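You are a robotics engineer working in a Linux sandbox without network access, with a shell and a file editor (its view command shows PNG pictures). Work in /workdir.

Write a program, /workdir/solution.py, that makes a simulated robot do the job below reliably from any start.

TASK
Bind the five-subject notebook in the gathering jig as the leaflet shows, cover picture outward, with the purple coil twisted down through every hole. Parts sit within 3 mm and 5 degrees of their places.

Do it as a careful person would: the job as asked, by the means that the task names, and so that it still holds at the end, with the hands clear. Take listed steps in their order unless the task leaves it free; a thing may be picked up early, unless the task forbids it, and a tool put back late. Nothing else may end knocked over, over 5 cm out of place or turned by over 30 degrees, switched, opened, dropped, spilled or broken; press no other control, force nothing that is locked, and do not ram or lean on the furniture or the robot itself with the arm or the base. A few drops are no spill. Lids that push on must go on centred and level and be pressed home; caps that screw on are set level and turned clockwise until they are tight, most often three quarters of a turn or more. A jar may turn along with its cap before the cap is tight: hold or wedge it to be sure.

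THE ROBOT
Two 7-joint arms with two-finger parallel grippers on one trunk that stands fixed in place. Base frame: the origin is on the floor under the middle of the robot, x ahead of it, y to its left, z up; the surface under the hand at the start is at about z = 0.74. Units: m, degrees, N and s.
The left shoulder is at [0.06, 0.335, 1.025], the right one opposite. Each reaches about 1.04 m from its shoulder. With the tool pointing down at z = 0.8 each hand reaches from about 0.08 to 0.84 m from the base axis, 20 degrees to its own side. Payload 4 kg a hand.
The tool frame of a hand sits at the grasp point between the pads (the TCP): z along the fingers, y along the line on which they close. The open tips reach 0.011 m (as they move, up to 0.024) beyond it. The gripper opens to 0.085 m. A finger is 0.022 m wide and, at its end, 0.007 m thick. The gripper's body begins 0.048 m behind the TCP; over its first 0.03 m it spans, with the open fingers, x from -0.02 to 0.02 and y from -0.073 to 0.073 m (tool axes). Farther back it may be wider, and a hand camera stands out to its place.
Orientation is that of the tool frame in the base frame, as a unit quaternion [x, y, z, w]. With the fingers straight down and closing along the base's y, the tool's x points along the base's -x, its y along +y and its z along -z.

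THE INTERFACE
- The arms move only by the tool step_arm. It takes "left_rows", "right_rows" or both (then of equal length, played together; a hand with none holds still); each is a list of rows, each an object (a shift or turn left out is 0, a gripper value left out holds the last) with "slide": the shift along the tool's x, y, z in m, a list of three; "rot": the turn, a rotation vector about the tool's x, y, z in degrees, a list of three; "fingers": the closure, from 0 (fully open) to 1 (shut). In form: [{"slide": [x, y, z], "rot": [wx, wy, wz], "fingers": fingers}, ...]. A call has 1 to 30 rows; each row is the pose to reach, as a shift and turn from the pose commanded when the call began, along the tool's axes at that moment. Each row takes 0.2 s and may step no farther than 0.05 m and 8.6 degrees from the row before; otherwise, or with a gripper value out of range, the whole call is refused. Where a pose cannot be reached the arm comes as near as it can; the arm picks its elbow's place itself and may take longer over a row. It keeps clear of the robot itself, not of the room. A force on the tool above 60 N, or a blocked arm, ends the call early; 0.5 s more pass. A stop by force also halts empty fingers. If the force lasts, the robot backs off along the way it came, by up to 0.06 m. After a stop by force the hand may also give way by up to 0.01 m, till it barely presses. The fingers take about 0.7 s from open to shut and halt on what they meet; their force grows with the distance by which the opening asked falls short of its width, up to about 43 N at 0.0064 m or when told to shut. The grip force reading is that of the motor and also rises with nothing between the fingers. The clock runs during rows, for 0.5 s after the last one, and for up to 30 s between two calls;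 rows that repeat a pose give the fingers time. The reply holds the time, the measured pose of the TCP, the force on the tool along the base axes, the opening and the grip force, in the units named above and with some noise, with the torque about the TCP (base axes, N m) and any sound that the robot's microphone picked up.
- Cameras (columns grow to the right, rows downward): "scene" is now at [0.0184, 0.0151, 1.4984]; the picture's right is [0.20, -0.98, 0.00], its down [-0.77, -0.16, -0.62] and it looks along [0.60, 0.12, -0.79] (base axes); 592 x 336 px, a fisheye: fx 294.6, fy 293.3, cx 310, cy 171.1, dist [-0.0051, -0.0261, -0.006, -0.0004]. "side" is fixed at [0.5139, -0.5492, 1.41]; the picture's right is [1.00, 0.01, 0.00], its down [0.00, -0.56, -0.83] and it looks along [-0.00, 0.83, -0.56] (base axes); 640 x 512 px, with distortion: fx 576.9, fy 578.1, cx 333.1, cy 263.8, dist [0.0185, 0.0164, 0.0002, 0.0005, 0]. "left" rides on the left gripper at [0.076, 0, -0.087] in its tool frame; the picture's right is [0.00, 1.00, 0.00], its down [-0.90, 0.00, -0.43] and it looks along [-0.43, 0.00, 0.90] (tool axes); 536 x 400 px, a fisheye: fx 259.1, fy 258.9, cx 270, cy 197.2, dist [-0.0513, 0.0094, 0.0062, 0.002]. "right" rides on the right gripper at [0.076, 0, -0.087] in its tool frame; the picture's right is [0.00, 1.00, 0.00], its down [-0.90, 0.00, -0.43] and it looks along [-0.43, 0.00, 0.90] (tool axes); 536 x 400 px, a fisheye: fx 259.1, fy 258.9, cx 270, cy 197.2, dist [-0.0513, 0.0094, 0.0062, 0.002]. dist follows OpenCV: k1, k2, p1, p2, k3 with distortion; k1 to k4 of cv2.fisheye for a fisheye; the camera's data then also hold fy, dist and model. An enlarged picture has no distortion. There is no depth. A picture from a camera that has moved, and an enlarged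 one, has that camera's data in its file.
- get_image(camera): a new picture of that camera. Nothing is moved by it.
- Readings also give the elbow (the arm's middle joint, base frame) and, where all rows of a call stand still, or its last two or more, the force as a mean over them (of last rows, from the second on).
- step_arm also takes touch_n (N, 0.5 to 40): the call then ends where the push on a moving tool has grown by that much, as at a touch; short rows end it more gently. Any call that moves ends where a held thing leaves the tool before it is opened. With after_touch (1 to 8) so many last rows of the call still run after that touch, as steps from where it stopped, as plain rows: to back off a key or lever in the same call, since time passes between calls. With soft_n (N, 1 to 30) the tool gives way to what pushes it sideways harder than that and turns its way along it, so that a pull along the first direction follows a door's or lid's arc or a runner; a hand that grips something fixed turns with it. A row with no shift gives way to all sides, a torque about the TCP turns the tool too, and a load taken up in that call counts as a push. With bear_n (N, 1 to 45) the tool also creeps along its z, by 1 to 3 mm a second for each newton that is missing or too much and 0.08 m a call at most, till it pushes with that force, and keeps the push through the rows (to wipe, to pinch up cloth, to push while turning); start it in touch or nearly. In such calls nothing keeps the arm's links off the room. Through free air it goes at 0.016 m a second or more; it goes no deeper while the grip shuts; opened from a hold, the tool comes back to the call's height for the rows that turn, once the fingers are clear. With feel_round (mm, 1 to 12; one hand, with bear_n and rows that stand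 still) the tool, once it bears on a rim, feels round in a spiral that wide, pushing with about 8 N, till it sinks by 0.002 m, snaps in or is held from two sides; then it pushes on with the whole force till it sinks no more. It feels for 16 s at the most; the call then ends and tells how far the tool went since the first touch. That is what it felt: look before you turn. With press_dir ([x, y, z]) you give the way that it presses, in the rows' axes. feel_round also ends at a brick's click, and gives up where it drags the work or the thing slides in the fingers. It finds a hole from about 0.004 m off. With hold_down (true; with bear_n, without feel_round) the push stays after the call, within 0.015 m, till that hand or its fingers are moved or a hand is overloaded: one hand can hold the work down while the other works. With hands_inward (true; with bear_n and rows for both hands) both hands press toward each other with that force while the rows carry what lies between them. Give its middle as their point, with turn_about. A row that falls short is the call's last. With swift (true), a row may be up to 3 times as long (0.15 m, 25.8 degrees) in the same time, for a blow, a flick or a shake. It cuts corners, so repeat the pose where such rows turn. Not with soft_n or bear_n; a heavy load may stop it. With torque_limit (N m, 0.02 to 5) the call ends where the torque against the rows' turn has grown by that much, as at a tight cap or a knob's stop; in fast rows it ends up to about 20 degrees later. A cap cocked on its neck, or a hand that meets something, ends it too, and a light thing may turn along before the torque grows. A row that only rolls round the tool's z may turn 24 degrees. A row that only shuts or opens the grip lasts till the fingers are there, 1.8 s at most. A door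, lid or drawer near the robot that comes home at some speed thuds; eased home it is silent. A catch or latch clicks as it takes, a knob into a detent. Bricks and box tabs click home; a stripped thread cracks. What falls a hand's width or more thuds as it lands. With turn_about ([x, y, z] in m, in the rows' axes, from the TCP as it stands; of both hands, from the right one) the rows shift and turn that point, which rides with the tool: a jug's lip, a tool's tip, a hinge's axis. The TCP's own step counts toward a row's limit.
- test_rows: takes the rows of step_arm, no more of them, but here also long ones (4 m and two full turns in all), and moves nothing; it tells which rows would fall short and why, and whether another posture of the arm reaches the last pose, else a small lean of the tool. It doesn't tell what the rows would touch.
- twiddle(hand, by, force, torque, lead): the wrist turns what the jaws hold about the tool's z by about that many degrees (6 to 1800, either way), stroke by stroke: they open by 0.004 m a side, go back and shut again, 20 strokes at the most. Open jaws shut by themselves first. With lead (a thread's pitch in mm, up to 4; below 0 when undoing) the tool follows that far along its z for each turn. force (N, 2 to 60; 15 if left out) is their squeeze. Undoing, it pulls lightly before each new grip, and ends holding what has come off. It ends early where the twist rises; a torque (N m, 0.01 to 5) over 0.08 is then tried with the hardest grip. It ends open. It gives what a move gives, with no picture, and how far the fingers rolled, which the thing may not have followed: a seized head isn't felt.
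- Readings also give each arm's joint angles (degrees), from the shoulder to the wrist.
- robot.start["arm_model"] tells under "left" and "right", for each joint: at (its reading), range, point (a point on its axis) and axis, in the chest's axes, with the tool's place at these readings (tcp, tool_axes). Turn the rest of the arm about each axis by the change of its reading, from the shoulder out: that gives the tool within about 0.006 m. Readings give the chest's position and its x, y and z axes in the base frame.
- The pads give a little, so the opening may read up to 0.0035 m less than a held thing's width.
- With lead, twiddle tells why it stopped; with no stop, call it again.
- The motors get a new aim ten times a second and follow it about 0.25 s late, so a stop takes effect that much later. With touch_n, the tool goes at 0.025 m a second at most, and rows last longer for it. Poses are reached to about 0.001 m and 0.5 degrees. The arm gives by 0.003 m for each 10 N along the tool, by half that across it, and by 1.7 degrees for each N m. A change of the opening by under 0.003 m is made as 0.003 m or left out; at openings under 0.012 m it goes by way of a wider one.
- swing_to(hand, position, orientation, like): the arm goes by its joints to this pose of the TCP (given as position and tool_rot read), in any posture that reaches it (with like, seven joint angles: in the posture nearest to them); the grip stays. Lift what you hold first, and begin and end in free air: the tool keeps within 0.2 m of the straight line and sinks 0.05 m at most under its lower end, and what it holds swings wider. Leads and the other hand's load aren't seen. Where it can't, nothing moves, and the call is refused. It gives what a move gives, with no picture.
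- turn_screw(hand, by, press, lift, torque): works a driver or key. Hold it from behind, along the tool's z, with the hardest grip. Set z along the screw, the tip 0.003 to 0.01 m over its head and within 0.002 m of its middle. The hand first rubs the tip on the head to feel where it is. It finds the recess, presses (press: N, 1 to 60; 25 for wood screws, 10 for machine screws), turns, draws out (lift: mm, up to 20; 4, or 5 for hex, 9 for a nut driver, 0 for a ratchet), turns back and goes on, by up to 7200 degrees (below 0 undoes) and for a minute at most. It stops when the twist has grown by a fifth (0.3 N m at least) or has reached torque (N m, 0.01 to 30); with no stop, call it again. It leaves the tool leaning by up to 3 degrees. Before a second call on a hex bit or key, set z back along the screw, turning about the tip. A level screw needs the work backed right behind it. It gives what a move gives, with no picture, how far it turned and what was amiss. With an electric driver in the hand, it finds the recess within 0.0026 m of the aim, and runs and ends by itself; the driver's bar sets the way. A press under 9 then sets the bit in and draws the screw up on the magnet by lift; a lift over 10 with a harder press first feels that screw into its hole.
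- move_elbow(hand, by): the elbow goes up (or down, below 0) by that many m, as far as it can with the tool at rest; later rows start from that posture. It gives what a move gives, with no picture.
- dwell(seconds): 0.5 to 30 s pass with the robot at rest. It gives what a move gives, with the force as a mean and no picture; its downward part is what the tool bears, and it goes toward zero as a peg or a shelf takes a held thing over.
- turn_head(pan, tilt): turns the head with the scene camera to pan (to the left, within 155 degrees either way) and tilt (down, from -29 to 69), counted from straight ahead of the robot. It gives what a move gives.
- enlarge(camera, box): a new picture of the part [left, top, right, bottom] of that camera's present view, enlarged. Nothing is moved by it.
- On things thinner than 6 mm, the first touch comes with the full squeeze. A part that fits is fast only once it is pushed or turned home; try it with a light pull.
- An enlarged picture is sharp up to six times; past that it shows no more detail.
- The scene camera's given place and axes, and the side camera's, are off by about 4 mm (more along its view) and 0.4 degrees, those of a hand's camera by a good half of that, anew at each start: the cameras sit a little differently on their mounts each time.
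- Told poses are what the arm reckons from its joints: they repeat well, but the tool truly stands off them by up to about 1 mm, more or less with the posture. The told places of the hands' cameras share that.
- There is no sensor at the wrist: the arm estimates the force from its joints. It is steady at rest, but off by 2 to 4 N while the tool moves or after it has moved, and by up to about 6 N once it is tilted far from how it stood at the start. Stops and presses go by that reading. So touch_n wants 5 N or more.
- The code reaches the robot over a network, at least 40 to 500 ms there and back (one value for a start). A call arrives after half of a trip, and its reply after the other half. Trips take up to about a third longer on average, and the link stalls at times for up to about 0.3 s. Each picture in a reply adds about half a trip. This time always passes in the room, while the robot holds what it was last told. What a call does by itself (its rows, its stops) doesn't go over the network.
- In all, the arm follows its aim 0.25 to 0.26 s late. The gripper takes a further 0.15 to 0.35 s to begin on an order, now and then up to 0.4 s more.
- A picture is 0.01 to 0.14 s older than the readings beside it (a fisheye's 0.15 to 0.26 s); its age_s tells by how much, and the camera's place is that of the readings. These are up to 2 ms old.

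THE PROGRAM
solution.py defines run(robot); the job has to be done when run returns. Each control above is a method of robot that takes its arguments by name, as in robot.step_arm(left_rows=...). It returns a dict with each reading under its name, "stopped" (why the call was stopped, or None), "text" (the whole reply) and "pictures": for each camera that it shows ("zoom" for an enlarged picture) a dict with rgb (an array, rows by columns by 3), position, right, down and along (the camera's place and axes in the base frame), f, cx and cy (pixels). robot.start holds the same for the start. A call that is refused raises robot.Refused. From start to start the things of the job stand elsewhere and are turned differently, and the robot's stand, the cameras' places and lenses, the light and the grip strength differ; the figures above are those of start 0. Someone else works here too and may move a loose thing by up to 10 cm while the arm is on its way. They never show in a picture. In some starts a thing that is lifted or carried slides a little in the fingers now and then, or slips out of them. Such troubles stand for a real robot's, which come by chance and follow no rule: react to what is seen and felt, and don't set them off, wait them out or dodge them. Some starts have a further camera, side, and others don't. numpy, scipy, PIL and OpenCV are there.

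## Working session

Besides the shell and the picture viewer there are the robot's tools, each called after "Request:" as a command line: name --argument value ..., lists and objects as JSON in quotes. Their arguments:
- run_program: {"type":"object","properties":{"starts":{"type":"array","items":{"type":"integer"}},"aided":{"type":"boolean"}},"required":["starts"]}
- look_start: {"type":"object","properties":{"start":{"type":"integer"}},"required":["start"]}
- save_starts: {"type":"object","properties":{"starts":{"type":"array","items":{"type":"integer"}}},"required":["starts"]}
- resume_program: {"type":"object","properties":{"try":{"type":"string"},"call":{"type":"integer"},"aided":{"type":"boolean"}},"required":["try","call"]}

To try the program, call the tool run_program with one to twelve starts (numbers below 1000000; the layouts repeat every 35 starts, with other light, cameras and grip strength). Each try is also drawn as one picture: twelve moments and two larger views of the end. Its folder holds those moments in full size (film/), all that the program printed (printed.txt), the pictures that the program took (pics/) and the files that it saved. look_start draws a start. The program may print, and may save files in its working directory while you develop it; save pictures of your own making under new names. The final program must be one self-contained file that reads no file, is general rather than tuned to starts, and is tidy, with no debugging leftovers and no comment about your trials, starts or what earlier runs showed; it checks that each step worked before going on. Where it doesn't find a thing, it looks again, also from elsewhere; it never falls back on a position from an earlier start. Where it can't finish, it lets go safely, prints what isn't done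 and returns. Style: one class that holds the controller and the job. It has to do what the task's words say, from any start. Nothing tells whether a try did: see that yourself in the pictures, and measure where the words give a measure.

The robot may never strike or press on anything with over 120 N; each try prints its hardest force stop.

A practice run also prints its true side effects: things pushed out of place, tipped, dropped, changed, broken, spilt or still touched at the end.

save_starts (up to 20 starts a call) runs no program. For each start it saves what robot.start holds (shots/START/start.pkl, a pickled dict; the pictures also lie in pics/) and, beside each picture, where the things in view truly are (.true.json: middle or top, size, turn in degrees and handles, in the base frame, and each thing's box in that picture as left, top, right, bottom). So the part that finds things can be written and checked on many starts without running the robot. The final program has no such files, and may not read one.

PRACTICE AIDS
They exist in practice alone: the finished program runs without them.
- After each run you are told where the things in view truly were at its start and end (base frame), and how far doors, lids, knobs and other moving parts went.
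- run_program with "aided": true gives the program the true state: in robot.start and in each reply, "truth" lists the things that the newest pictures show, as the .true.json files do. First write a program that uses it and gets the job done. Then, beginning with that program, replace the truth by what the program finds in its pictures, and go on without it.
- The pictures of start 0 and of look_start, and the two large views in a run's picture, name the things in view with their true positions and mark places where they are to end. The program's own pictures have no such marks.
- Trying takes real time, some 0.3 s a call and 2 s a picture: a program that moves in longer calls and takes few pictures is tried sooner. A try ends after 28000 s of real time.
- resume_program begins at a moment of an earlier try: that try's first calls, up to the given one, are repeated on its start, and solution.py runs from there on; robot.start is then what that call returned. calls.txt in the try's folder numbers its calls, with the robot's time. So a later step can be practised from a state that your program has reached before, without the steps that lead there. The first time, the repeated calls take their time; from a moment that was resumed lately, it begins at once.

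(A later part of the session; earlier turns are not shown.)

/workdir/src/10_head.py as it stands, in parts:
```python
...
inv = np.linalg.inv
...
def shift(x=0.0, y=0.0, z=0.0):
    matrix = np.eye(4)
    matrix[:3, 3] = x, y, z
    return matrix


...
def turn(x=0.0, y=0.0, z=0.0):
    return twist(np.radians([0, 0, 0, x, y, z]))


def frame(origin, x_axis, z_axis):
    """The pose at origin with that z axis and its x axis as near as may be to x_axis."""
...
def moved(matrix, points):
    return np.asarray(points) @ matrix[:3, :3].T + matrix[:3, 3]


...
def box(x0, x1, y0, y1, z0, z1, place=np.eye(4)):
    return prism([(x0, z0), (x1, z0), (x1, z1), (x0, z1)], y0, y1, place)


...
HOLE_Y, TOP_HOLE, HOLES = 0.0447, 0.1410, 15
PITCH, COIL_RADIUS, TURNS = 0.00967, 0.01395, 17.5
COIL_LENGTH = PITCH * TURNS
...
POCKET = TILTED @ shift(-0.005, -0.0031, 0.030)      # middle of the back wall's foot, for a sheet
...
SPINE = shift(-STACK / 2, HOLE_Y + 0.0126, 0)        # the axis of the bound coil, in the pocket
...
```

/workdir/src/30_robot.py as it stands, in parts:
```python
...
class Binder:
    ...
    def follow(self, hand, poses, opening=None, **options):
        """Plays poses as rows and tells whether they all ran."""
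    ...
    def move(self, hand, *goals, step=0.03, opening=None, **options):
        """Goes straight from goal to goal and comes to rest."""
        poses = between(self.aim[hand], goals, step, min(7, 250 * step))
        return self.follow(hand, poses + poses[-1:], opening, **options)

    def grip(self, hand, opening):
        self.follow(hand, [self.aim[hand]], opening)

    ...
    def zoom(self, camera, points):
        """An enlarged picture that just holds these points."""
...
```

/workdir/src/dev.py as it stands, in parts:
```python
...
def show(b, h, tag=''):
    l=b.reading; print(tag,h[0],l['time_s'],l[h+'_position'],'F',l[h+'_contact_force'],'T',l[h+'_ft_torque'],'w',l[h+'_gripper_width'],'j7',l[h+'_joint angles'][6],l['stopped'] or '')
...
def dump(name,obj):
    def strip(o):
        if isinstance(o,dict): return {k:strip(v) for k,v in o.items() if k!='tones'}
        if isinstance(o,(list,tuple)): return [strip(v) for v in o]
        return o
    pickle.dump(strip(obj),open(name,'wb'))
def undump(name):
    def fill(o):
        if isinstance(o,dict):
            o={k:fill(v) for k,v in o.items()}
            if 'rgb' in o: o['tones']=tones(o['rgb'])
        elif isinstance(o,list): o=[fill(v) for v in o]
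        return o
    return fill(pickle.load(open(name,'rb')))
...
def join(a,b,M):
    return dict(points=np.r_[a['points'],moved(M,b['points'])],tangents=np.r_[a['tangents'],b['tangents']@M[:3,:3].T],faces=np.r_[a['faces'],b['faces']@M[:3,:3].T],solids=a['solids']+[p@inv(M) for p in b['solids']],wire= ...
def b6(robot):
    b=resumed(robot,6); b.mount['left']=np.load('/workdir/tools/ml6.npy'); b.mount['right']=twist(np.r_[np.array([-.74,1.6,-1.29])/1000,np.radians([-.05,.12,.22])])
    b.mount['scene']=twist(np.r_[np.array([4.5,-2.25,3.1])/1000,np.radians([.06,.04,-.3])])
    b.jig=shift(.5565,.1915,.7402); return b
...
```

Request:
resume_program --try "runs/009_start6" --call 183 --aided true

```text
start 6: the program ran to its end; ended at 445 s after 24 calls; force stops 0; side effects: nb coil is still touched; picture: runs/010_start6/film.png
truly, at the start (base frame, m): back board middle [0.565, -0.041, 0.829], turned -82.0 degrees; punched section middle [0.619, 0.389, 0.829], turned -81.0 degrees; punched section middle [0.688, -0.024, 0.829], turned -82.0 degrees; punched section middle [0.497, 0.369, 0.829], turned -81.0 degrees; punched section middle [0.504, -0.05, 0.829], turned -82.0 degrees; punched section middle [0.627, -0.032, 0.829], turned -82.0 degrees; front cover middle [0.559, 0.379, 0.829], turned -81.0 degrees; short binding coil middle [0.422, 0.357, 0.837], turned -81.0 degrees; collating rack middle [0.518, 0.372, 0.78], turned -81.0 degrees; sample board middle [0.463, -0.178, 0.755], turned -90.0 degrees; collating rack middle [0.586, -0.038, 0.77], turned -82.0 degrees; sample board middle [0.463, -0.26, 0.755], turned -90.0 degrees; sample board middle [0.619, -0.178, 0.755], turned -91.0 degrees; drying rack middle [0.541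, -0.26, 0.747], turned -90.0 degrees; sample board middle [0.619, -0.26, 0.755], turned -89.0 degrees; sample board middle [0.463, -0.342, 0.755], turned -91.0 degrees
truly, at the end (base frame, m): back board middle [0.57, 0.19, 0.843], turned -90.0 degrees; punched section middle [0.567, 0.189, 0.844], turned -90.0 degrees; punched section middle [0.565, 0.189, 0.844], turned -90.0 degrees; punched section middle [0.562, 0.189, 0.845], turned -90.0 degrees; punched section middle [0.56, 0.189, 0.845], turned -89.0 degrees; punched section middle [0.557, 0.19, 0.845], turned -89.0 degrees; front cover middle [0.555, 0.192, 0.846], turned -89.0 degrees; short binding coil middle [0.589, 0.245, 0.991], turned 62.0 degrees; collating rack middle [0.586, -0.038, 0.77], turned -82.0 degrees; leaflet middle [0.854, 0.163, 0.873], turned -97.0 degrees; collating rack middle [0.518, 0.372, 0.78], turned -81.0 degrees; sample board middle [0.619, -0.178, 0.755], turned -91.0 degrees; sample board middle [0.463, -0.178, 0.755], turned -90.0 degrees; sample board middle [0.619, -0.26, 0.755], turned -89.0 degrees; drying rack middle [0.541, -0.26, 0.747], turned -90.0 degrees; sample board middle [0.463, -0.26, 0.755], turned -90.0 degrees
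-125 l 422.4 [0.6032, 0.2458, 1.0649] F [0.6, -0.4, 1.0] T [0.03, 0.17, 0.17] w 0.0296 j7 -75.2 
   T (20 1 0|0 80) (18 0 0|0 80) (16 0 1|0 80) (13 0 1|0 80) (11 0 2|0 80) (8 1 2|0 80) (6 0 2|0 80) (40 57 150|237 95)
-135 l 425.4 [0.6033, 0.2458, 1.0644] F [1.8, 0.1, -1.3] T [0.0, 0.03, 0.19] w 0.0296 j7 -65.7 
   T (20 1 0|0 80) (18 0 0|0 80) (16 0 1|0 80) (13 0 1|0 80) (11 0 2|0 80) (8 1 2|0 80) (6 0 2|0 80) (40 57 150|227 97)
-145 l 428.3 [0.6024, 0.2459, 1.0645] F [1.8, -0.8, -1.2] T [0.23, 0.02, 0.07] w 0.0296 j7 -55.9 
   T (20 1 0|0 80) (18 0 0|0 80) (16 0 1|0 80) (13 0 2|0 80) (11 0 2|0 80) (8 1 2|0 80) (6 0 2|0 80) (40 57 150|216 98)
-155 l 431.2 [0.6026, 0.2454, 1.064] F [0.8, 1.0, 0.4] T [0.19, -0.01, 0.15] w 0.0296 j7 -46.6 
   T (20 1 0|0 80) (18 0 1|0 80) (16 0 1|0 80) (13 0 1|0 80) (10 0 2|0 80) (8 1 2|0 80) (6 1 3|0 80) (40 57 149|207 99)
-165 l 434.2 [0.6031, 0.2453, 1.0638] F [-0.1, 1.4, 1.2] T [0.04, -0.11, 0.05] w 0.0296 j7 -38.0 
   T (20 1 0|0 80) (18 0 1|0 80) (15 0 1|0 80) (13 0 1|0 80) (11 0 2|0 80) (8 1 2|0 80) (6 1 2|0 80) (40 57 149|197 99)
-180 l 437.3 [0.6023, 0.2443, 1.0638] F [1.9, 0.5, 1.1] T [0.03, 0.03, 0.39] w 0.0296 j7 -24.1 
   T (20 1 0|0 80) (17 0 1|1 80) (15 0 1|1 80) (12 0 2|1 80) (10 0 2|1 80) (8 1 2|1 80) (5 1 3|1 80) (40 56 149|182 100)
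-195 l 440.4 [0.6021, 0.2443, 1.0633] F [-0.1, 0.9, 1.0] T [0.03, -0.25, 0.25] w 0.0296 j7 -9.8 
   T (20 1 0|0 80) (16 0 1|1 81) (14 0 2|1 81) (12 0 2|1 81) (9 0 2|1 81) (7 1 2|1 81) (5 2 3|1 81) (39 56 148|167 100)
-210 l 443.5 [0.6018, 0.2445, 1.0629] F [1.0, -0.3, 1.1] T [0.3, -0.2, 0.05] w 0.0296 j7 4.4 
   T (20 1 0|0 80) (17 0 1|0 80) (15 0 1|0 80) (12 0 2|0 81) (10 0 2|1 81) (7 1 2|1 81) (5 3 3|1 81) (39 56 148|152 99)
```

View /workdir/runs/010_start6/o.png

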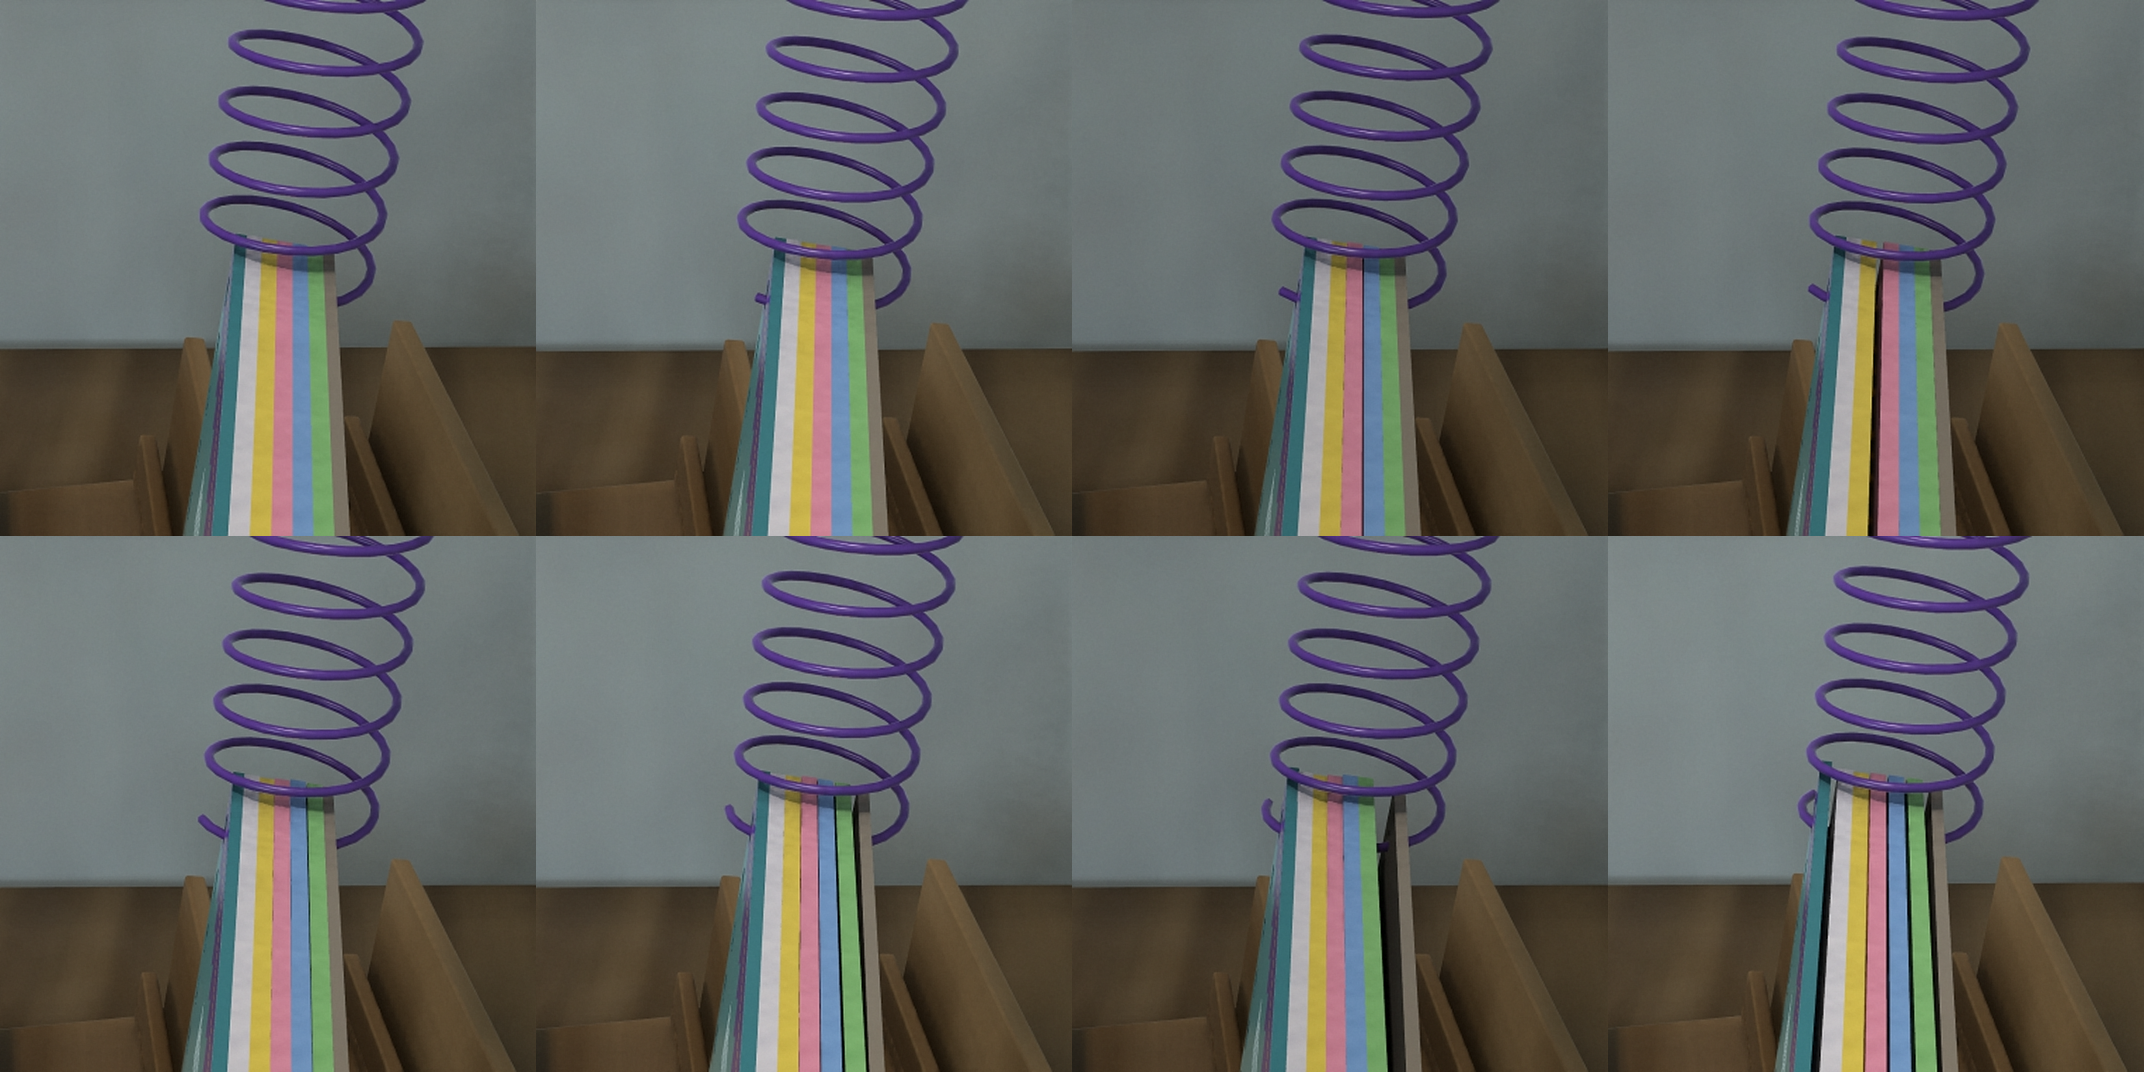

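```bash
cd /workdir; cat >> src/dev.py <<'E'
def track(a): return shift(z=TOP_HOLE+(a+90)/360*PITCH)@turn(z=a)
def tr(r): print('   T',' '.join('(%d %d %d|%d %d)'%(u['centre'][0]*1000+.5-550,u['centre'][1]*1000+.5-189,u['centre'][2]*1000+.5-843,u['yaw']+90,u['tilt']) for u in r['truth'] if u['size'][1] in(.148,.171)))
def sheet_of(ims,name,cols=4):
    ims=[cv2.resize(i,(500,500)) for i in ims]; ims+=[0*ims[0]]*(-len(ims)%cols)
    cv2.imwrite(name,np.concatenate([np.concatenate(ims[k:k+cols],1) for k in range(0,len(ims),cols)],0)[:,:,::-1])
E
cat > src/x5.py <<'E'
def run(robot):
    b=b6(robot); h='left'
    d=undump('/workdir/runs/009_start6/d.pkl'); H,off=d['H'],d['off']
    S=b.jig@POCKET@SPINE; ims=[]; SR=shift(.5575,.1925,.7398)@POCKET@SPINE
    def goal(a,up=0): return S@shift(*off)@shift(z=up)@track(a)@inv(H)
    a=-46; b.aim[h]=goal(a)
    dl=np.radians(30); R=frame((0,0,0),(0,0,1),(0,np.cos(dl),-np.sin(dl)))
    PIN=SR@shift(0,-.06,.146)@R; HOLD=SR@shift(0,-.004,.178)@R
    def pic(): ims.append(b.zoom('scene',moved(S,box(-.02,.02,-.03,.02,.08,.2)))['rgb']); tr(robot.get_image(camera='scene'))
    b.move('right',SR@shift(0,-.09,.19)@R,opening=.042); b.move('right',PIN,step=.015); b.grip('right',.0135); show(b,'right','pinch'); pic()
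    def turnto(g,a0,a1): b.follow(h,[g(x) for x in np.linspace(a0,a1,int(abs(a0-a1)/7)+2)[1:]]+[g(a1)]); show(b,h,str(a1))
    for n in(-140,-260,-380): turnto(goal,a,n); a=n; pic()
    tool0=S@shift(0,0,0)@track(-40)@inv(d['H']); Rel=inv(S@turn(z=-40))@tool0; Rel[:3,3]=0
    for k in range(4):
        if k<3:
            b.grip('right',.042); b.move('right',HOLD,step=.015); b.grip('right',.027); show(b,'right','hold')
        b.grip(h,.038)
        if k==3: pic()
        top=TOP_HOLE+(a+90)/360*PITCH+COIL_LENGTH
        def g(x): return S@shift(z=top-.012+x/360*PITCH)@turn(z=-40+x)@Rel
        b.follow(h,[g(x)@shift(z=x/360*PITCH) for x in np.linspace(-340,0,44)]+[g(0)]); b.grip(h,.027); show(b,h,'regrip')
        if k<3:
            b.grip('right',.042); b.move('right',PIN,step=.015); b.grip('right',.0135)
        pic()
        turnto(g,0,-170); pic(); turnto(g,-170,-340); a-=340; print('a',a,(a+180)%360-180); pic()
    sheet_of(ims,'o.png',6); dump('d.pkl',dict(a=a,Rel=Rel,aim=b.aim))
E
cd src; cat 10_head.py 20_vision.py 30_robot.py dev.py x5.py > ../solution.py
```

```text
(no output)
```

Request:
resume_program --try "runs/009_start6" --call 168 --aided true

```text
start 6: the program ran to its end; ended at 593 s after 94 calls; force stops 0; side effects: none; picture: runs/011_start6/film.png
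truly, at the start (base frame, m): back board middle [0.565, -0.041, 0.829], turned -82.0 degrees; punched section middle [0.619, 0.389, 0.829], turned -81.0 degrees; punched section middle [0.688, -0.024, 0.829], turned -82.0 degrees; punched section middle [0.497, 0.369, 0.829], turned -81.0 degrees; punched section middle [0.504, -0.05, 0.829], turned -82.0 degrees; punched section middle [0.627, -0.032, 0.829], turned -82.0 degrees; front cover middle [0.559, 0.379, 0.829], turned -81.0 degrees; short binding coil middle [0.422, 0.357, 0.837], turned -81.0 degrees; collating rack middle [0.518, 0.372, 0.78], turned -81.0 degrees; sample board middle [0.463, -0.178, 0.755], turned -90.0 degrees; collating rack middle [0.586, -0.038, 0.77], turned -82.0 degrees; sample board middle [0.463, -0.26, 0.755], turned -90.0 degrees; sample board middle [0.619, -0.178, 0.755], turned -91.0 degrees; drying rack middle [0.541, -0.26, 0.747], turned -90.0 degrees; sample board middle [0.619, -0.26, 0.755], turned -89.0 degrees; sample board middle [0.463, -0.342, 0.755], turned -91.0 degrees
truly, at the end (base frame, m): back board middle [0.577, 0.286, 0.828], turned -94.0 degrees; punched section middle [0.575, 0.288, 0.827], turned -95.0 degrees; punched section middle [0.573, 0.286, 0.828], turned -94.0 degrees; punched section middle [0.57, 0.286, 0.828], turned -94.0 degrees; punched section middle [0.568, 0.281, 0.832], turned -94.0 degrees; punched section middle [0.563, 0.287, 0.829], turned -91.0 degrees; front cover middle [0.56, 0.288, 0.829], turned -91.0 degrees; short binding coil middle [0.607, 0.396, 0.923], turned -63.0 degrees; collating rack middle [0.518, 0.373, 0.78], turned -81.0 degrees; collating rack middle [0.586, -0.038, 0.77], turned -82.0 degrees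; leaflet middle [0.854, 0.163, 0.873], turned -97.0 degrees; sample board middle [0.619, -0.178, 0.755], turned -91.0 degrees; sample board middle [0.463, -0.178, 0.755], turned -90.0 degrees
 
regrip l 493.2 [0.5984, 0.246, 1.0499] F [2.2, 0.1, 2.0] T [-0.16, 0.08, -0.04] w 0.0273 j7 -153.3 
   T (27 96 -14|-4 79) (25 97 -15|-4 79) (22 92 -12|-3 79) (20 91 -11|-3 79) (18 91 -11|-3 79) (13 96 -12|-1 78) (11 97 -12|-1 78) (60 204 80|30 58)
-170 l 506.6 [0.5974, 0.2461, 1.045] F [0.9, 0.1, 0.5] T [-0.21, 0.0, 0.3] w 0.0267 j7 4.1 
   T (27 96 -14|-4 79) (25 97 -15|-4 79) (22 92 -12|-3 79) (20 91 -11|-3 79) (18 91 -11|-3 79) (13 96 -12|-1 78) (11 97 -12|-1 78) (60 204 80|30 58)
-340 l 514.8 [0.5965, 0.2458, 1.0399] F [1.5, -0.3, -0.4] T [-0.12, 0.06, 0.17] w 0.0267 j7 162.2 
a -1060 20
   T (27 96 -14|-4 79) (25 97 -15|-4 79) (22 92 -12|-3 79) (20 91 -11|-3 79) (18 91 -11|-3 79) (13 96 -12|-1 78) (11 97 -12|-1 78) (60 204 80|30 58)
hold r 521.3 [0.582, 0.24, 0.9443] F [-2.8, -5.9, -4.2] T [0.71, -0.17, -0.44] w 0.0267 j7 -83.6 
regrip l 536.4 [0.5955, 0.2444, 1.0407] F [-0.9, -2.7, 1.3] T [0.12, 0.24, -0.1] w 0.0275 j7 -152.9 
   T (27 97 -14|-4 80) (25 99 -15|-5 80) (23 97 -14|-4 80) (20 97 -14|-4 80) (18 92 -10|-4 80) (13 98 -13|-1 78) (10 99 -13|-1 78) (57 207 80|27 62)
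-170 l 550.0 [0.5959, 0.2458, 1.0357] F [1.7, 1.4, -2.4] T [-0.27, 0.19, 0.2] w 0.0273 j7 3.5 
   T (27 97 -14|-4 80) (25 99 -15|-5 80) (23 97 -14|-4 80) (20 97 -14|-4 80) (18 92 -10|-4 80) (13 98 -13|-1 78) (10 99 -13|-1 78) (57 207 80|27 62)
-340 l 558.3 [0.5953, 0.2463, 1.0307] F [1.0, -1.0, 1.9] T [0.17, -0.03, 0.34] w 0.0273 j7 161.1 
a -1400 40
   T (27 97 -14|-4 80) (25 99 -15|-5 80) (23 97 -14|-4 80) (20 97 -14|-4 80) (18 92 -10|-4 80) (13 98 -13|-1 78) (10 99 -13|-1 78) (57 207 80|27 62)
   T (27 97 -14|-4 80) (25 99 -15|-5 80) (23 97 -14|-4 80) (20 97 -14|-4 80) (18 92 -10|-4 80) (13 98 -13|-1 78) (10 99 -13|-1 78) (57 207 80|27 62)
regrip l 575.5 [0.5949, 0.2461, 1.0312] F [2.0, 0.4, -0.7] T [-0.14, 0.13, 0.33] w 0.0273 j7 -153.0 
   T (27 97 -14|-4 80) (25 99 -15|-5 80) (23 97 -14|-4 80) (20 97 -14|-4 80) (18 92 -10|-4 80) (13 98 -13|-1 78) (10 99 -13|-1 78) (57 207 80|27 62)
-170 l 583.7 [0.5944, 0.246, 1.0267] F [0.6, 0.1, 0.1] T [-0.11, 0.01, 0.23] w 0.0273 j7 3.3 
   T (27 97 -14|-4 80) (25 99 -15|-5 80) (23 97 -14|-4 80) (20 97 -14|-4 80) (18 92 -10|-4 80) (13 98 -13|-1 78) (10 99 -13|-1 78) (57 207 80|27 62)
-340 l 591.9 [0.5934, 0.2458, 1.0224] F [1.5, 0.7, 0.4] T [-0.19, 0.13, 0.18] w 0.0273 j7 160.1 
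a -1740 60
   T (27 97 -14|-4 80) (25 99 -15|-5 80) (23 97 -14|-4 80) (20 97 -14|-4 80) (18 92 -10|-4 80) (13 98 -13|-1 78) (10 99 -13|-1 78) (57 207 80|27 62)
```

```bash
cd /workdir; head -16 runs/011_start6/printed.txt; tail -95 runs/011_start6/calls.txt | head -40| tr '\n' ';'; python3 -c "
import cv2; im=cv2.imread('runs/011_start6/o.png'); cv2.imwrite('v/a.png',cv2.resize(im[:1000],None,fx=.66,fy=.66))"
```

```text
pinch r 411.2 [0.5755, 0.1862, 0.9158] F [-1.4, 0.1, -1.6] T [-0.07, -0.1, -0.42] w 0.0148 j7 -76.1 
   T (20 1 0|0 80) (18 1 0|0 80) (15 1 1|0 80) (13 1 1|0 80) (11 1 2|0 80) (9 1 2|0 80) (7 0 2|0 80) (40 58 152|-44 83)
-140 l 416.3 [0.6036, 0.2459, 1.0647] F [1.6, 2.3, 2.2] T [-0.4, 0.03, 0.27] w 0.0296 j7 -61.0 
   T (20 0 0|0 80) (18 1 0|0 80) (15 1 1|0 80) (13 1 1|0 80) (11 1 2|0 80) (9 1 2|0 80) (7 0 2|0 80) (41 57 150|222 97)
-260 l 422.3 [0.6003, 0.2446, 1.0619] F [1.3, 0.5, 1.0] T [0.2, -0.03, 0.12] w 0.0296 j7 51.0 
   T (19 0 0|1 80) (17 0 1|1 80) (15 0 1|1 80) (13 0 1|1 80) (11 0 2|1 80) (8 1 2|1 80) (6 1 2|1 80) (39 57 147|102 92)
-380 l 428.2 [0.5988, 0.2472, 1.0587] F [0.8, -0.7, -1.2] T [-0.02, -0.05, 0.08] w 0.0293 j7 164.4 
   T (19 0 0|0 80) (18 0 1|0 80) (15 0 1|0 80) (13 0 1|0 80) (11 0 2|0 80) (8 1 2|0 80) (6 1 2|0 80) (38 58 143|-17 81)
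hold r 434.5 [0.581, 0.242, 0.9473] F [-1.1, -0.6, -2.2] T [-0.01, -0.2, -0.18] w 0.0293 j7 -86.6 
regrip l 449.6 [0.5998, 0.2459, 1.0586] F [-0.1, 0.3, 0.4] T [-0.03, -0.13, 0.16] w 0.0296 j7 -154.1 
   T (19 1 0|0 80) (17 0 0|0 80) (15 0 1|0 80) (13 0 1|0 80) (11 0 2|0 80) (8 1 2|0 80) (6 0 2|0 80) (37 58 143|-17 81)
-170 l 463.0 [0.5992, 0.2463, 1.0544] F [1.6, -0.9, 3.4] T [0.1, 0.02, 0.12] w 0.0296 j7 4.0 
   T (19 1 0|0 80) (17 0 0|0 80) (15 0 1|0 80) (13 0 1|0 80) (11 0 2|0 80) (8 1 2|0 80) (6 0 2|0 80) (38 58 138|173 100)
-340 l 471.2 [0.5985, 0.246, 1.0499] F [2.7, 3.2, 3.0] T [0.07, -0.04, 0.23] w 0.0293 j7 163.3 
a -720 0
   T (19 0 0|0 80) (17 0 1|0 80) (15 0 1|0 80) (13 0 1|0 80) (10 0 2|0 80) (8 1 3|0 80) (6 2 3|0 80) (38 57 134|12 82)
168 405.4 s step_arm;169 407.8 s step_arm;170 409.7 s step_arm;171 411.2 s step_arm;172 411.6 s enlarge;173 412.2 s get_image;174 416.3 s step_arm;175 416.8 s enlarge;176 417.4 s get_image;177 422.3 s step_arm;178 422.7 s enlarge;179 423.3 s get_image;180 428.2 s step_arm;181 428.6 s enlarge;182 429.2 s get_image;183 430.9 s step_arm;184 433.0 s step_arm;185 434.5 s step_arm;186 436.1 s step_arm;187 441.4 s step_arm;188 446.5 s step_arm;189 447.8 s step_arm;190 449.6 s step_arm;191 451.1 s step_arm;192 453.2 s step_arm;193 454.7 s step_arm;194 455.1 s enlarge;195 455.7 s get_image;196 461.6 s step_arm;197 463.0 s step_arm;198 463.4 s enlarge;199 464.0 s get_image;200 469.9 s step_arm;201 471.2 s step_arm;202 471.6 s enlarge;203 472.2 s get_image;204 474.1 s step_arm;205 476.2 s step_arm;206 477.7 s step_arm;207 479.5 s step_arm;
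```

View /workdir/v/a.png

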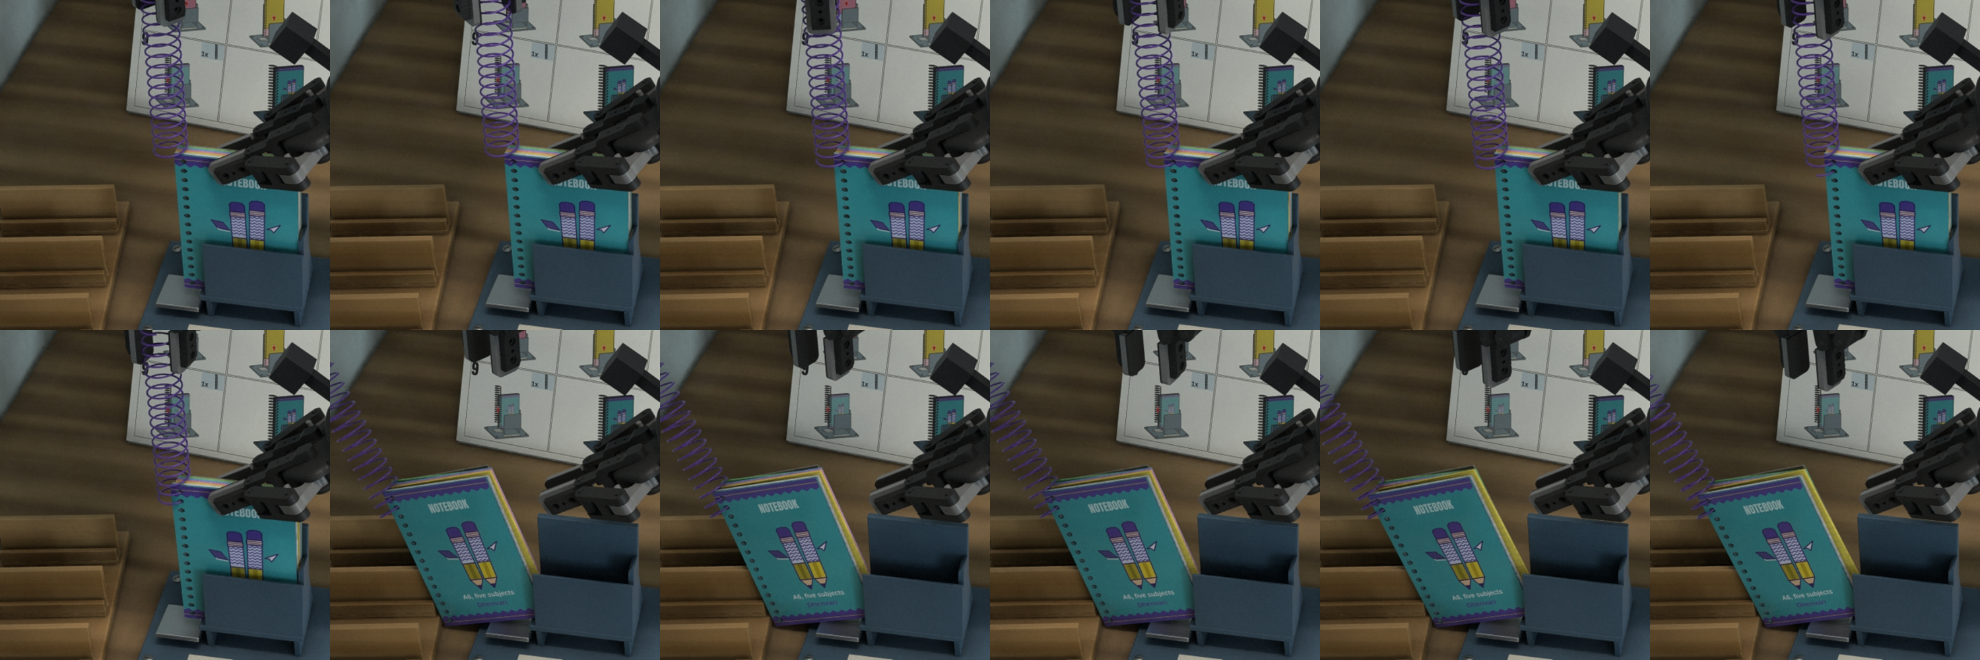

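```bash
cd /workdir; sed -n 16,20p runs/011_start6/printed.txt; ls runs/011_start6/film; tail -95 runs/011_start6/calls.txt | sed -n 36,50p
cat > src/x6.py <<'E'
def run(robot):
    b=b6(robot); h='left'
    S=b.jig@POCKET@SPINE; ims=[]; SR=shift(.5575,.1925,.7398)@POCKET@SPINE
    dl=np.radians(30); R=frame((0,0,0),(0,0,1),(0,np.cos(dl),-np.sin(dl)))
    PIN=SR@shift(0,-.06,.146)@R; HOLD=SR@shift(0,-.004,.178)@R
    def pic(): ims.append(b.zoom('side',moved(S,box(-.02,.02,-.03,.02,.08,.3)))['rgb'] if 0 else b.zoom('scene',moved(S,box(-.02,.02,-.03,.02,.08,.25)))['rgb']);ims.append(b.zoom('right',moved(S,box(-.02,.02,-.03,.02,.12,.18)))['rgb']); tr(robot.get_image(camera='scene'))
    b.aim['right']=PIN; pic()
    b.grip('right',.042); pic(); b.move('right',HOLD,step=.015); pic(); b.grip('right',.027); show(b,'right','hold'); pic()
    b.grip(h,.038); pic()
    sheet_of([*ims[::2],*ims[1::2]],'o.png',5)
E
cd src; cat 10_head.py 20_vision.py 30_robot.py dev.py x6.py > ../solution.py
```

```text
   T (19 0 0|0 80) (17 0 1|0 80) (15 0 1|0 80) (13 0 1|0 80) (10 0 2|0 80) (8 1 3|0 80) (6 2 3|0 80) (38 57 134|12 82)
hold r 477.7 [0.5813, 0.2406, 0.9451] F [-2.8, -3.2, -2.1] T [0.33, -0.13, -0.48] w 0.0293 j7 -84.5 
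regrip l 493.2 [0.5984, 0.246, 1.0499] F [2.2, 0.1, 2.0] T [-0.16, 0.08, -0.04] w 0.0273 j7 -153.3 
   T (27 96 -14|-4 79) (25 97 -15|-4 79) (22 92 -12|-3 79) (20 91 -11|-3 79) (18 91 -11|-3 79) (13 96 -12|-1 78) (11 97 -12|-1 78) (60 204 80|30 58)
-170 l 506.6 [0.5974, 0.2461, 1.045] F [0.9, 0.1, 0.5] T [-0.21, 0.0, 0.3] w 0.0267 j7 4.1 
00_394s.png
01_417s.png
02_429s.png
03_453s.png
04_464s.png
05_498s.png
06_508s.png
07_543s.png
08_559s.png
09_562s.png
10_585s.png
11_593s.png
203 472.2 s get_image
204 474.1 s step_arm
205 476.2 s step_arm
206 477.7 s step_arm
207 479.5 s step_arm
208 484.8 s step_arm
209 489.9 s step_arm
210 491.2 s step_arm
211 493.2 s step_arm
212 494.8 s step_arm
213 496.9 s step_arm
214 498.4 s step_arm
215 498.8 s enlarge
216 499.4 s get_image
217 505.3 s step_arm
```

Request:
resume_program --try "runs/011_start6" --call 201 --aided true

```text
start 6: the program ran to its end; ended at 488 s after 19 calls; force stops 0; side effects: nb coil is still touched; picture: runs/012_start6/film.png
truly, at the start (base frame, m): back board middle [0.565, -0.041, 0.829], turned -82.0 degrees; punched section middle [0.619, 0.389, 0.829], turned -81.0 degrees; punched section middle [0.688, -0.024, 0.829], turned -82.0 degrees; punched section middle [0.497, 0.369, 0.829], turned -81.0 degrees; punched section middle [0.504, -0.05, 0.829], turned -82.0 degrees; punched section middle [0.627, -0.032, 0.829], turned -82.0 degrees; front cover middle [0.559, 0.379, 0.829], turned -81.0 degrees; short binding coil middle [0.422, 0.357, 0.837], turned -81.0 degrees; collating rack middle [0.518, 0.372, 0.78], turned -81.0 degrees; sample board middle [0.463, -0.178, 0.755], turned -90.0 degrees; collating rack middle [0.586, -0.038, 0.77], turned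 -82.0 degrees; sample board middle [0.463, -0.26, 0.755], turned -90.0 degrees; sample board middle [0.619, -0.178, 0.755], turned -91.0 degrees; drying rack middle [0.541, -0.26, 0.747], turned -90.0 degrees; sample board middle [0.619, -0.26, 0.755], turned -89.0 degrees; sample board middle [0.463, -0.342, 0.755], turned -91.0 degrees
truly, at the end (base frame, m): back board middle [0.57, 0.19, 0.844], turned -90.0 degrees; punched section middle [0.568, 0.19, 0.844], turned -90.0 degrees; punched section middle [0.566, 0.189, 0.844], turned -90.0 degrees; punched section middle [0.563, 0.189, 0.844], turned -90.0 degrees; punched section middle [0.561, 0.189, 0.845], turned -90.0 degrees; punched section middle [0.559, 0.19, 0.845], turned -90.0 degrees; front cover middle [0.556, 0.19, 0.845], turned -90.0 degrees; short binding coil middle [0.587, 0.246, 0.979], turned -78.0 degrees; collating rack middle [0.518, 0.372, 0.78], turned -81.0 degrees; leaflet middle [0.854, 0.163, 0.873], turned -97.0 degrees; collating rack middle [0.586, -0.038, 0.77], turned -82.0 degrees
   T (19 0 0|0 80) (17 0 1|0 80) (15 0 1|0 80) (13 0 1|0 80) (11 0 2|0 80) (8 1 3|0 80) (6 2 3|0 80) (38 57 134|12 82)
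   T (20 0 0|0 80) (17 0 1|0 80) (15 0 1|0 80) (13 0 1|0 80) (10 0 2|0 80) (8 1 2|0 80) (6 2 3|0 80) (37 57 134|12 82)
   T (20 0 0|0 80) (18 0 0|0 80) (16 0 1|0 80) (13 0 1|0 80) (11 0 2|0 80) (9 0 2|0 80) (7 1 3|0 80) (38 58 134|12 82)
hold r 482.0 [0.5813, 0.2412, 0.9445] F [-2.9, -2.2, -1.3] T [0.35, -0.22, -0.26] w 0.0293 j7 -84.4 
   T (20 0 0|0 80) (18 0 0|0 80) (16 0 1|0 80) (13 0 1|0 80) (11 0 2|0 80) (9 0 2|0 80) (6 0 2|0 80) (37 58 134|12 81)
   T (20 1 1|0 80) (18 1 1|0 80) (16 0 1|0 80) (13 0 1|0 80) (11 0 2|0 80) (9 1 2|0 80) (6 1 2|0 80) (37 57 136|12 81)
```

View /workdir/runs/012_start6/o.png

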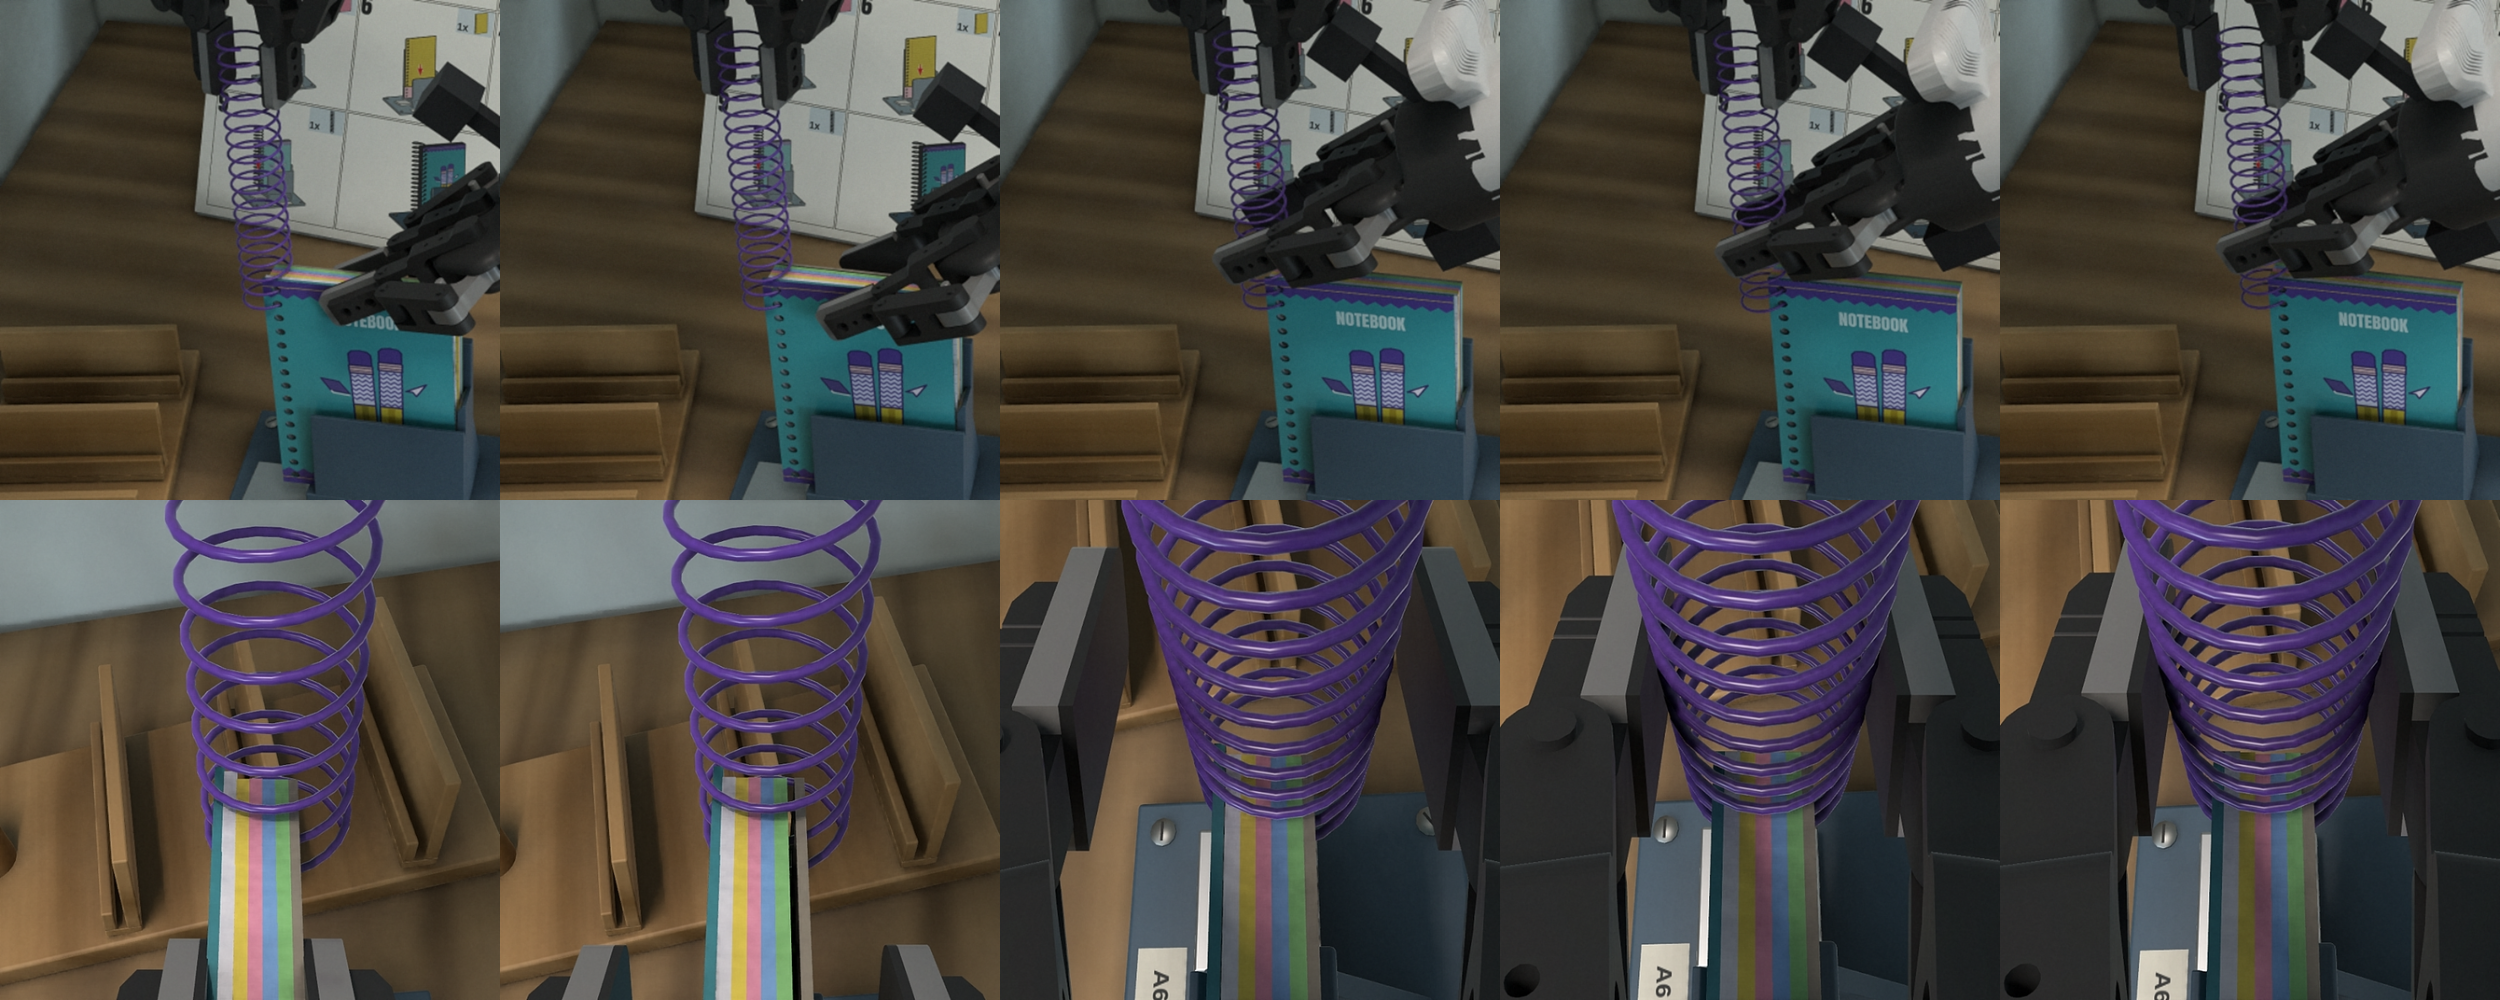

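```bash
cd /workdir; cat > src/x7.py <<'E'
def run(robot):
    b=b6(robot); h='left'
    d=undump('/workdir/runs/011_start6/d.pkl'); Rel=d['Rel']
    S=b.jig@POCKET@SPINE; ims=[]; SR=shift(.5575,.1925,.7398)@POCKET@SPINE
    def R(dl): dl=np.radians(dl); return frame((0,0,0),(0,0,1),(0,np.cos(dl),-np.sin(dl)))
    PIN=SR@shift(0,-.06,.146)@R(30); HOLD=SR@shift(0,-.004,.175)@R(0); MID=SR@shift(0,-.05,.18)@R(5)
    b.aim['right']=PIN; a=-720
    def pic(): ims.append(b.zoom('right',moved(S,box(-.02,.02,-.03,.02,.10,.19)))['rgb']); tr(robot.get_image(camera='scene'))
    def turnto(g,a0,a1): b.follow(h,[g(x) for x in np.linspace(a0,a1,int(abs(a0-a1)/7)+2)[1:]]+[g(a1)]); show(b,h,str(a1))
    for k in range(7):
        if k<1:
            b.grip('right',.042); b.move('right',MID,HOLD,step=.015); b.grip('right',.027); show(b,'right','hold')
        b.grip(h,.045)
        pic()
        top=TOP_HOLE+(a+90)/360*PITCH+COIL_LENGTH
        def g(x): return S@shift(z=top-.012+x/360*PITCH)@turn(z=-40+x)@Rel
        def gb(x,up): return S@shift(z=top-.012+up)@turn(z=-40+x)@Rel
        if k>=1: b.move(h,gb(-340,.02),opening=.06)
        b.follow(h,[gb(x,.02*(k>=1)) for x in np.linspace(-340,0,20)]); b.move(h,g(0)); tr(robot.get_image(camera='scene')); b.grip(h,.027); show(b,h,'regrip')
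        if k<1:
            b.grip('right',.042); b.move('right',MID,PIN,step=.015); b.grip('right',.0135)
        pic()
        turnto(g,0,-340); a-=340; print('a',a,(a+180)%360-180); pic()
    sheet_of(ims,'o.png',6); dump('d.pkl',dict(a=a,Rel=Rel,aim=b.aim))
E
cd src; cat 10_head.py 20_vision.py 30_robot.py dev.py x7.py > ../solution.py
```

```text
(no output)
```

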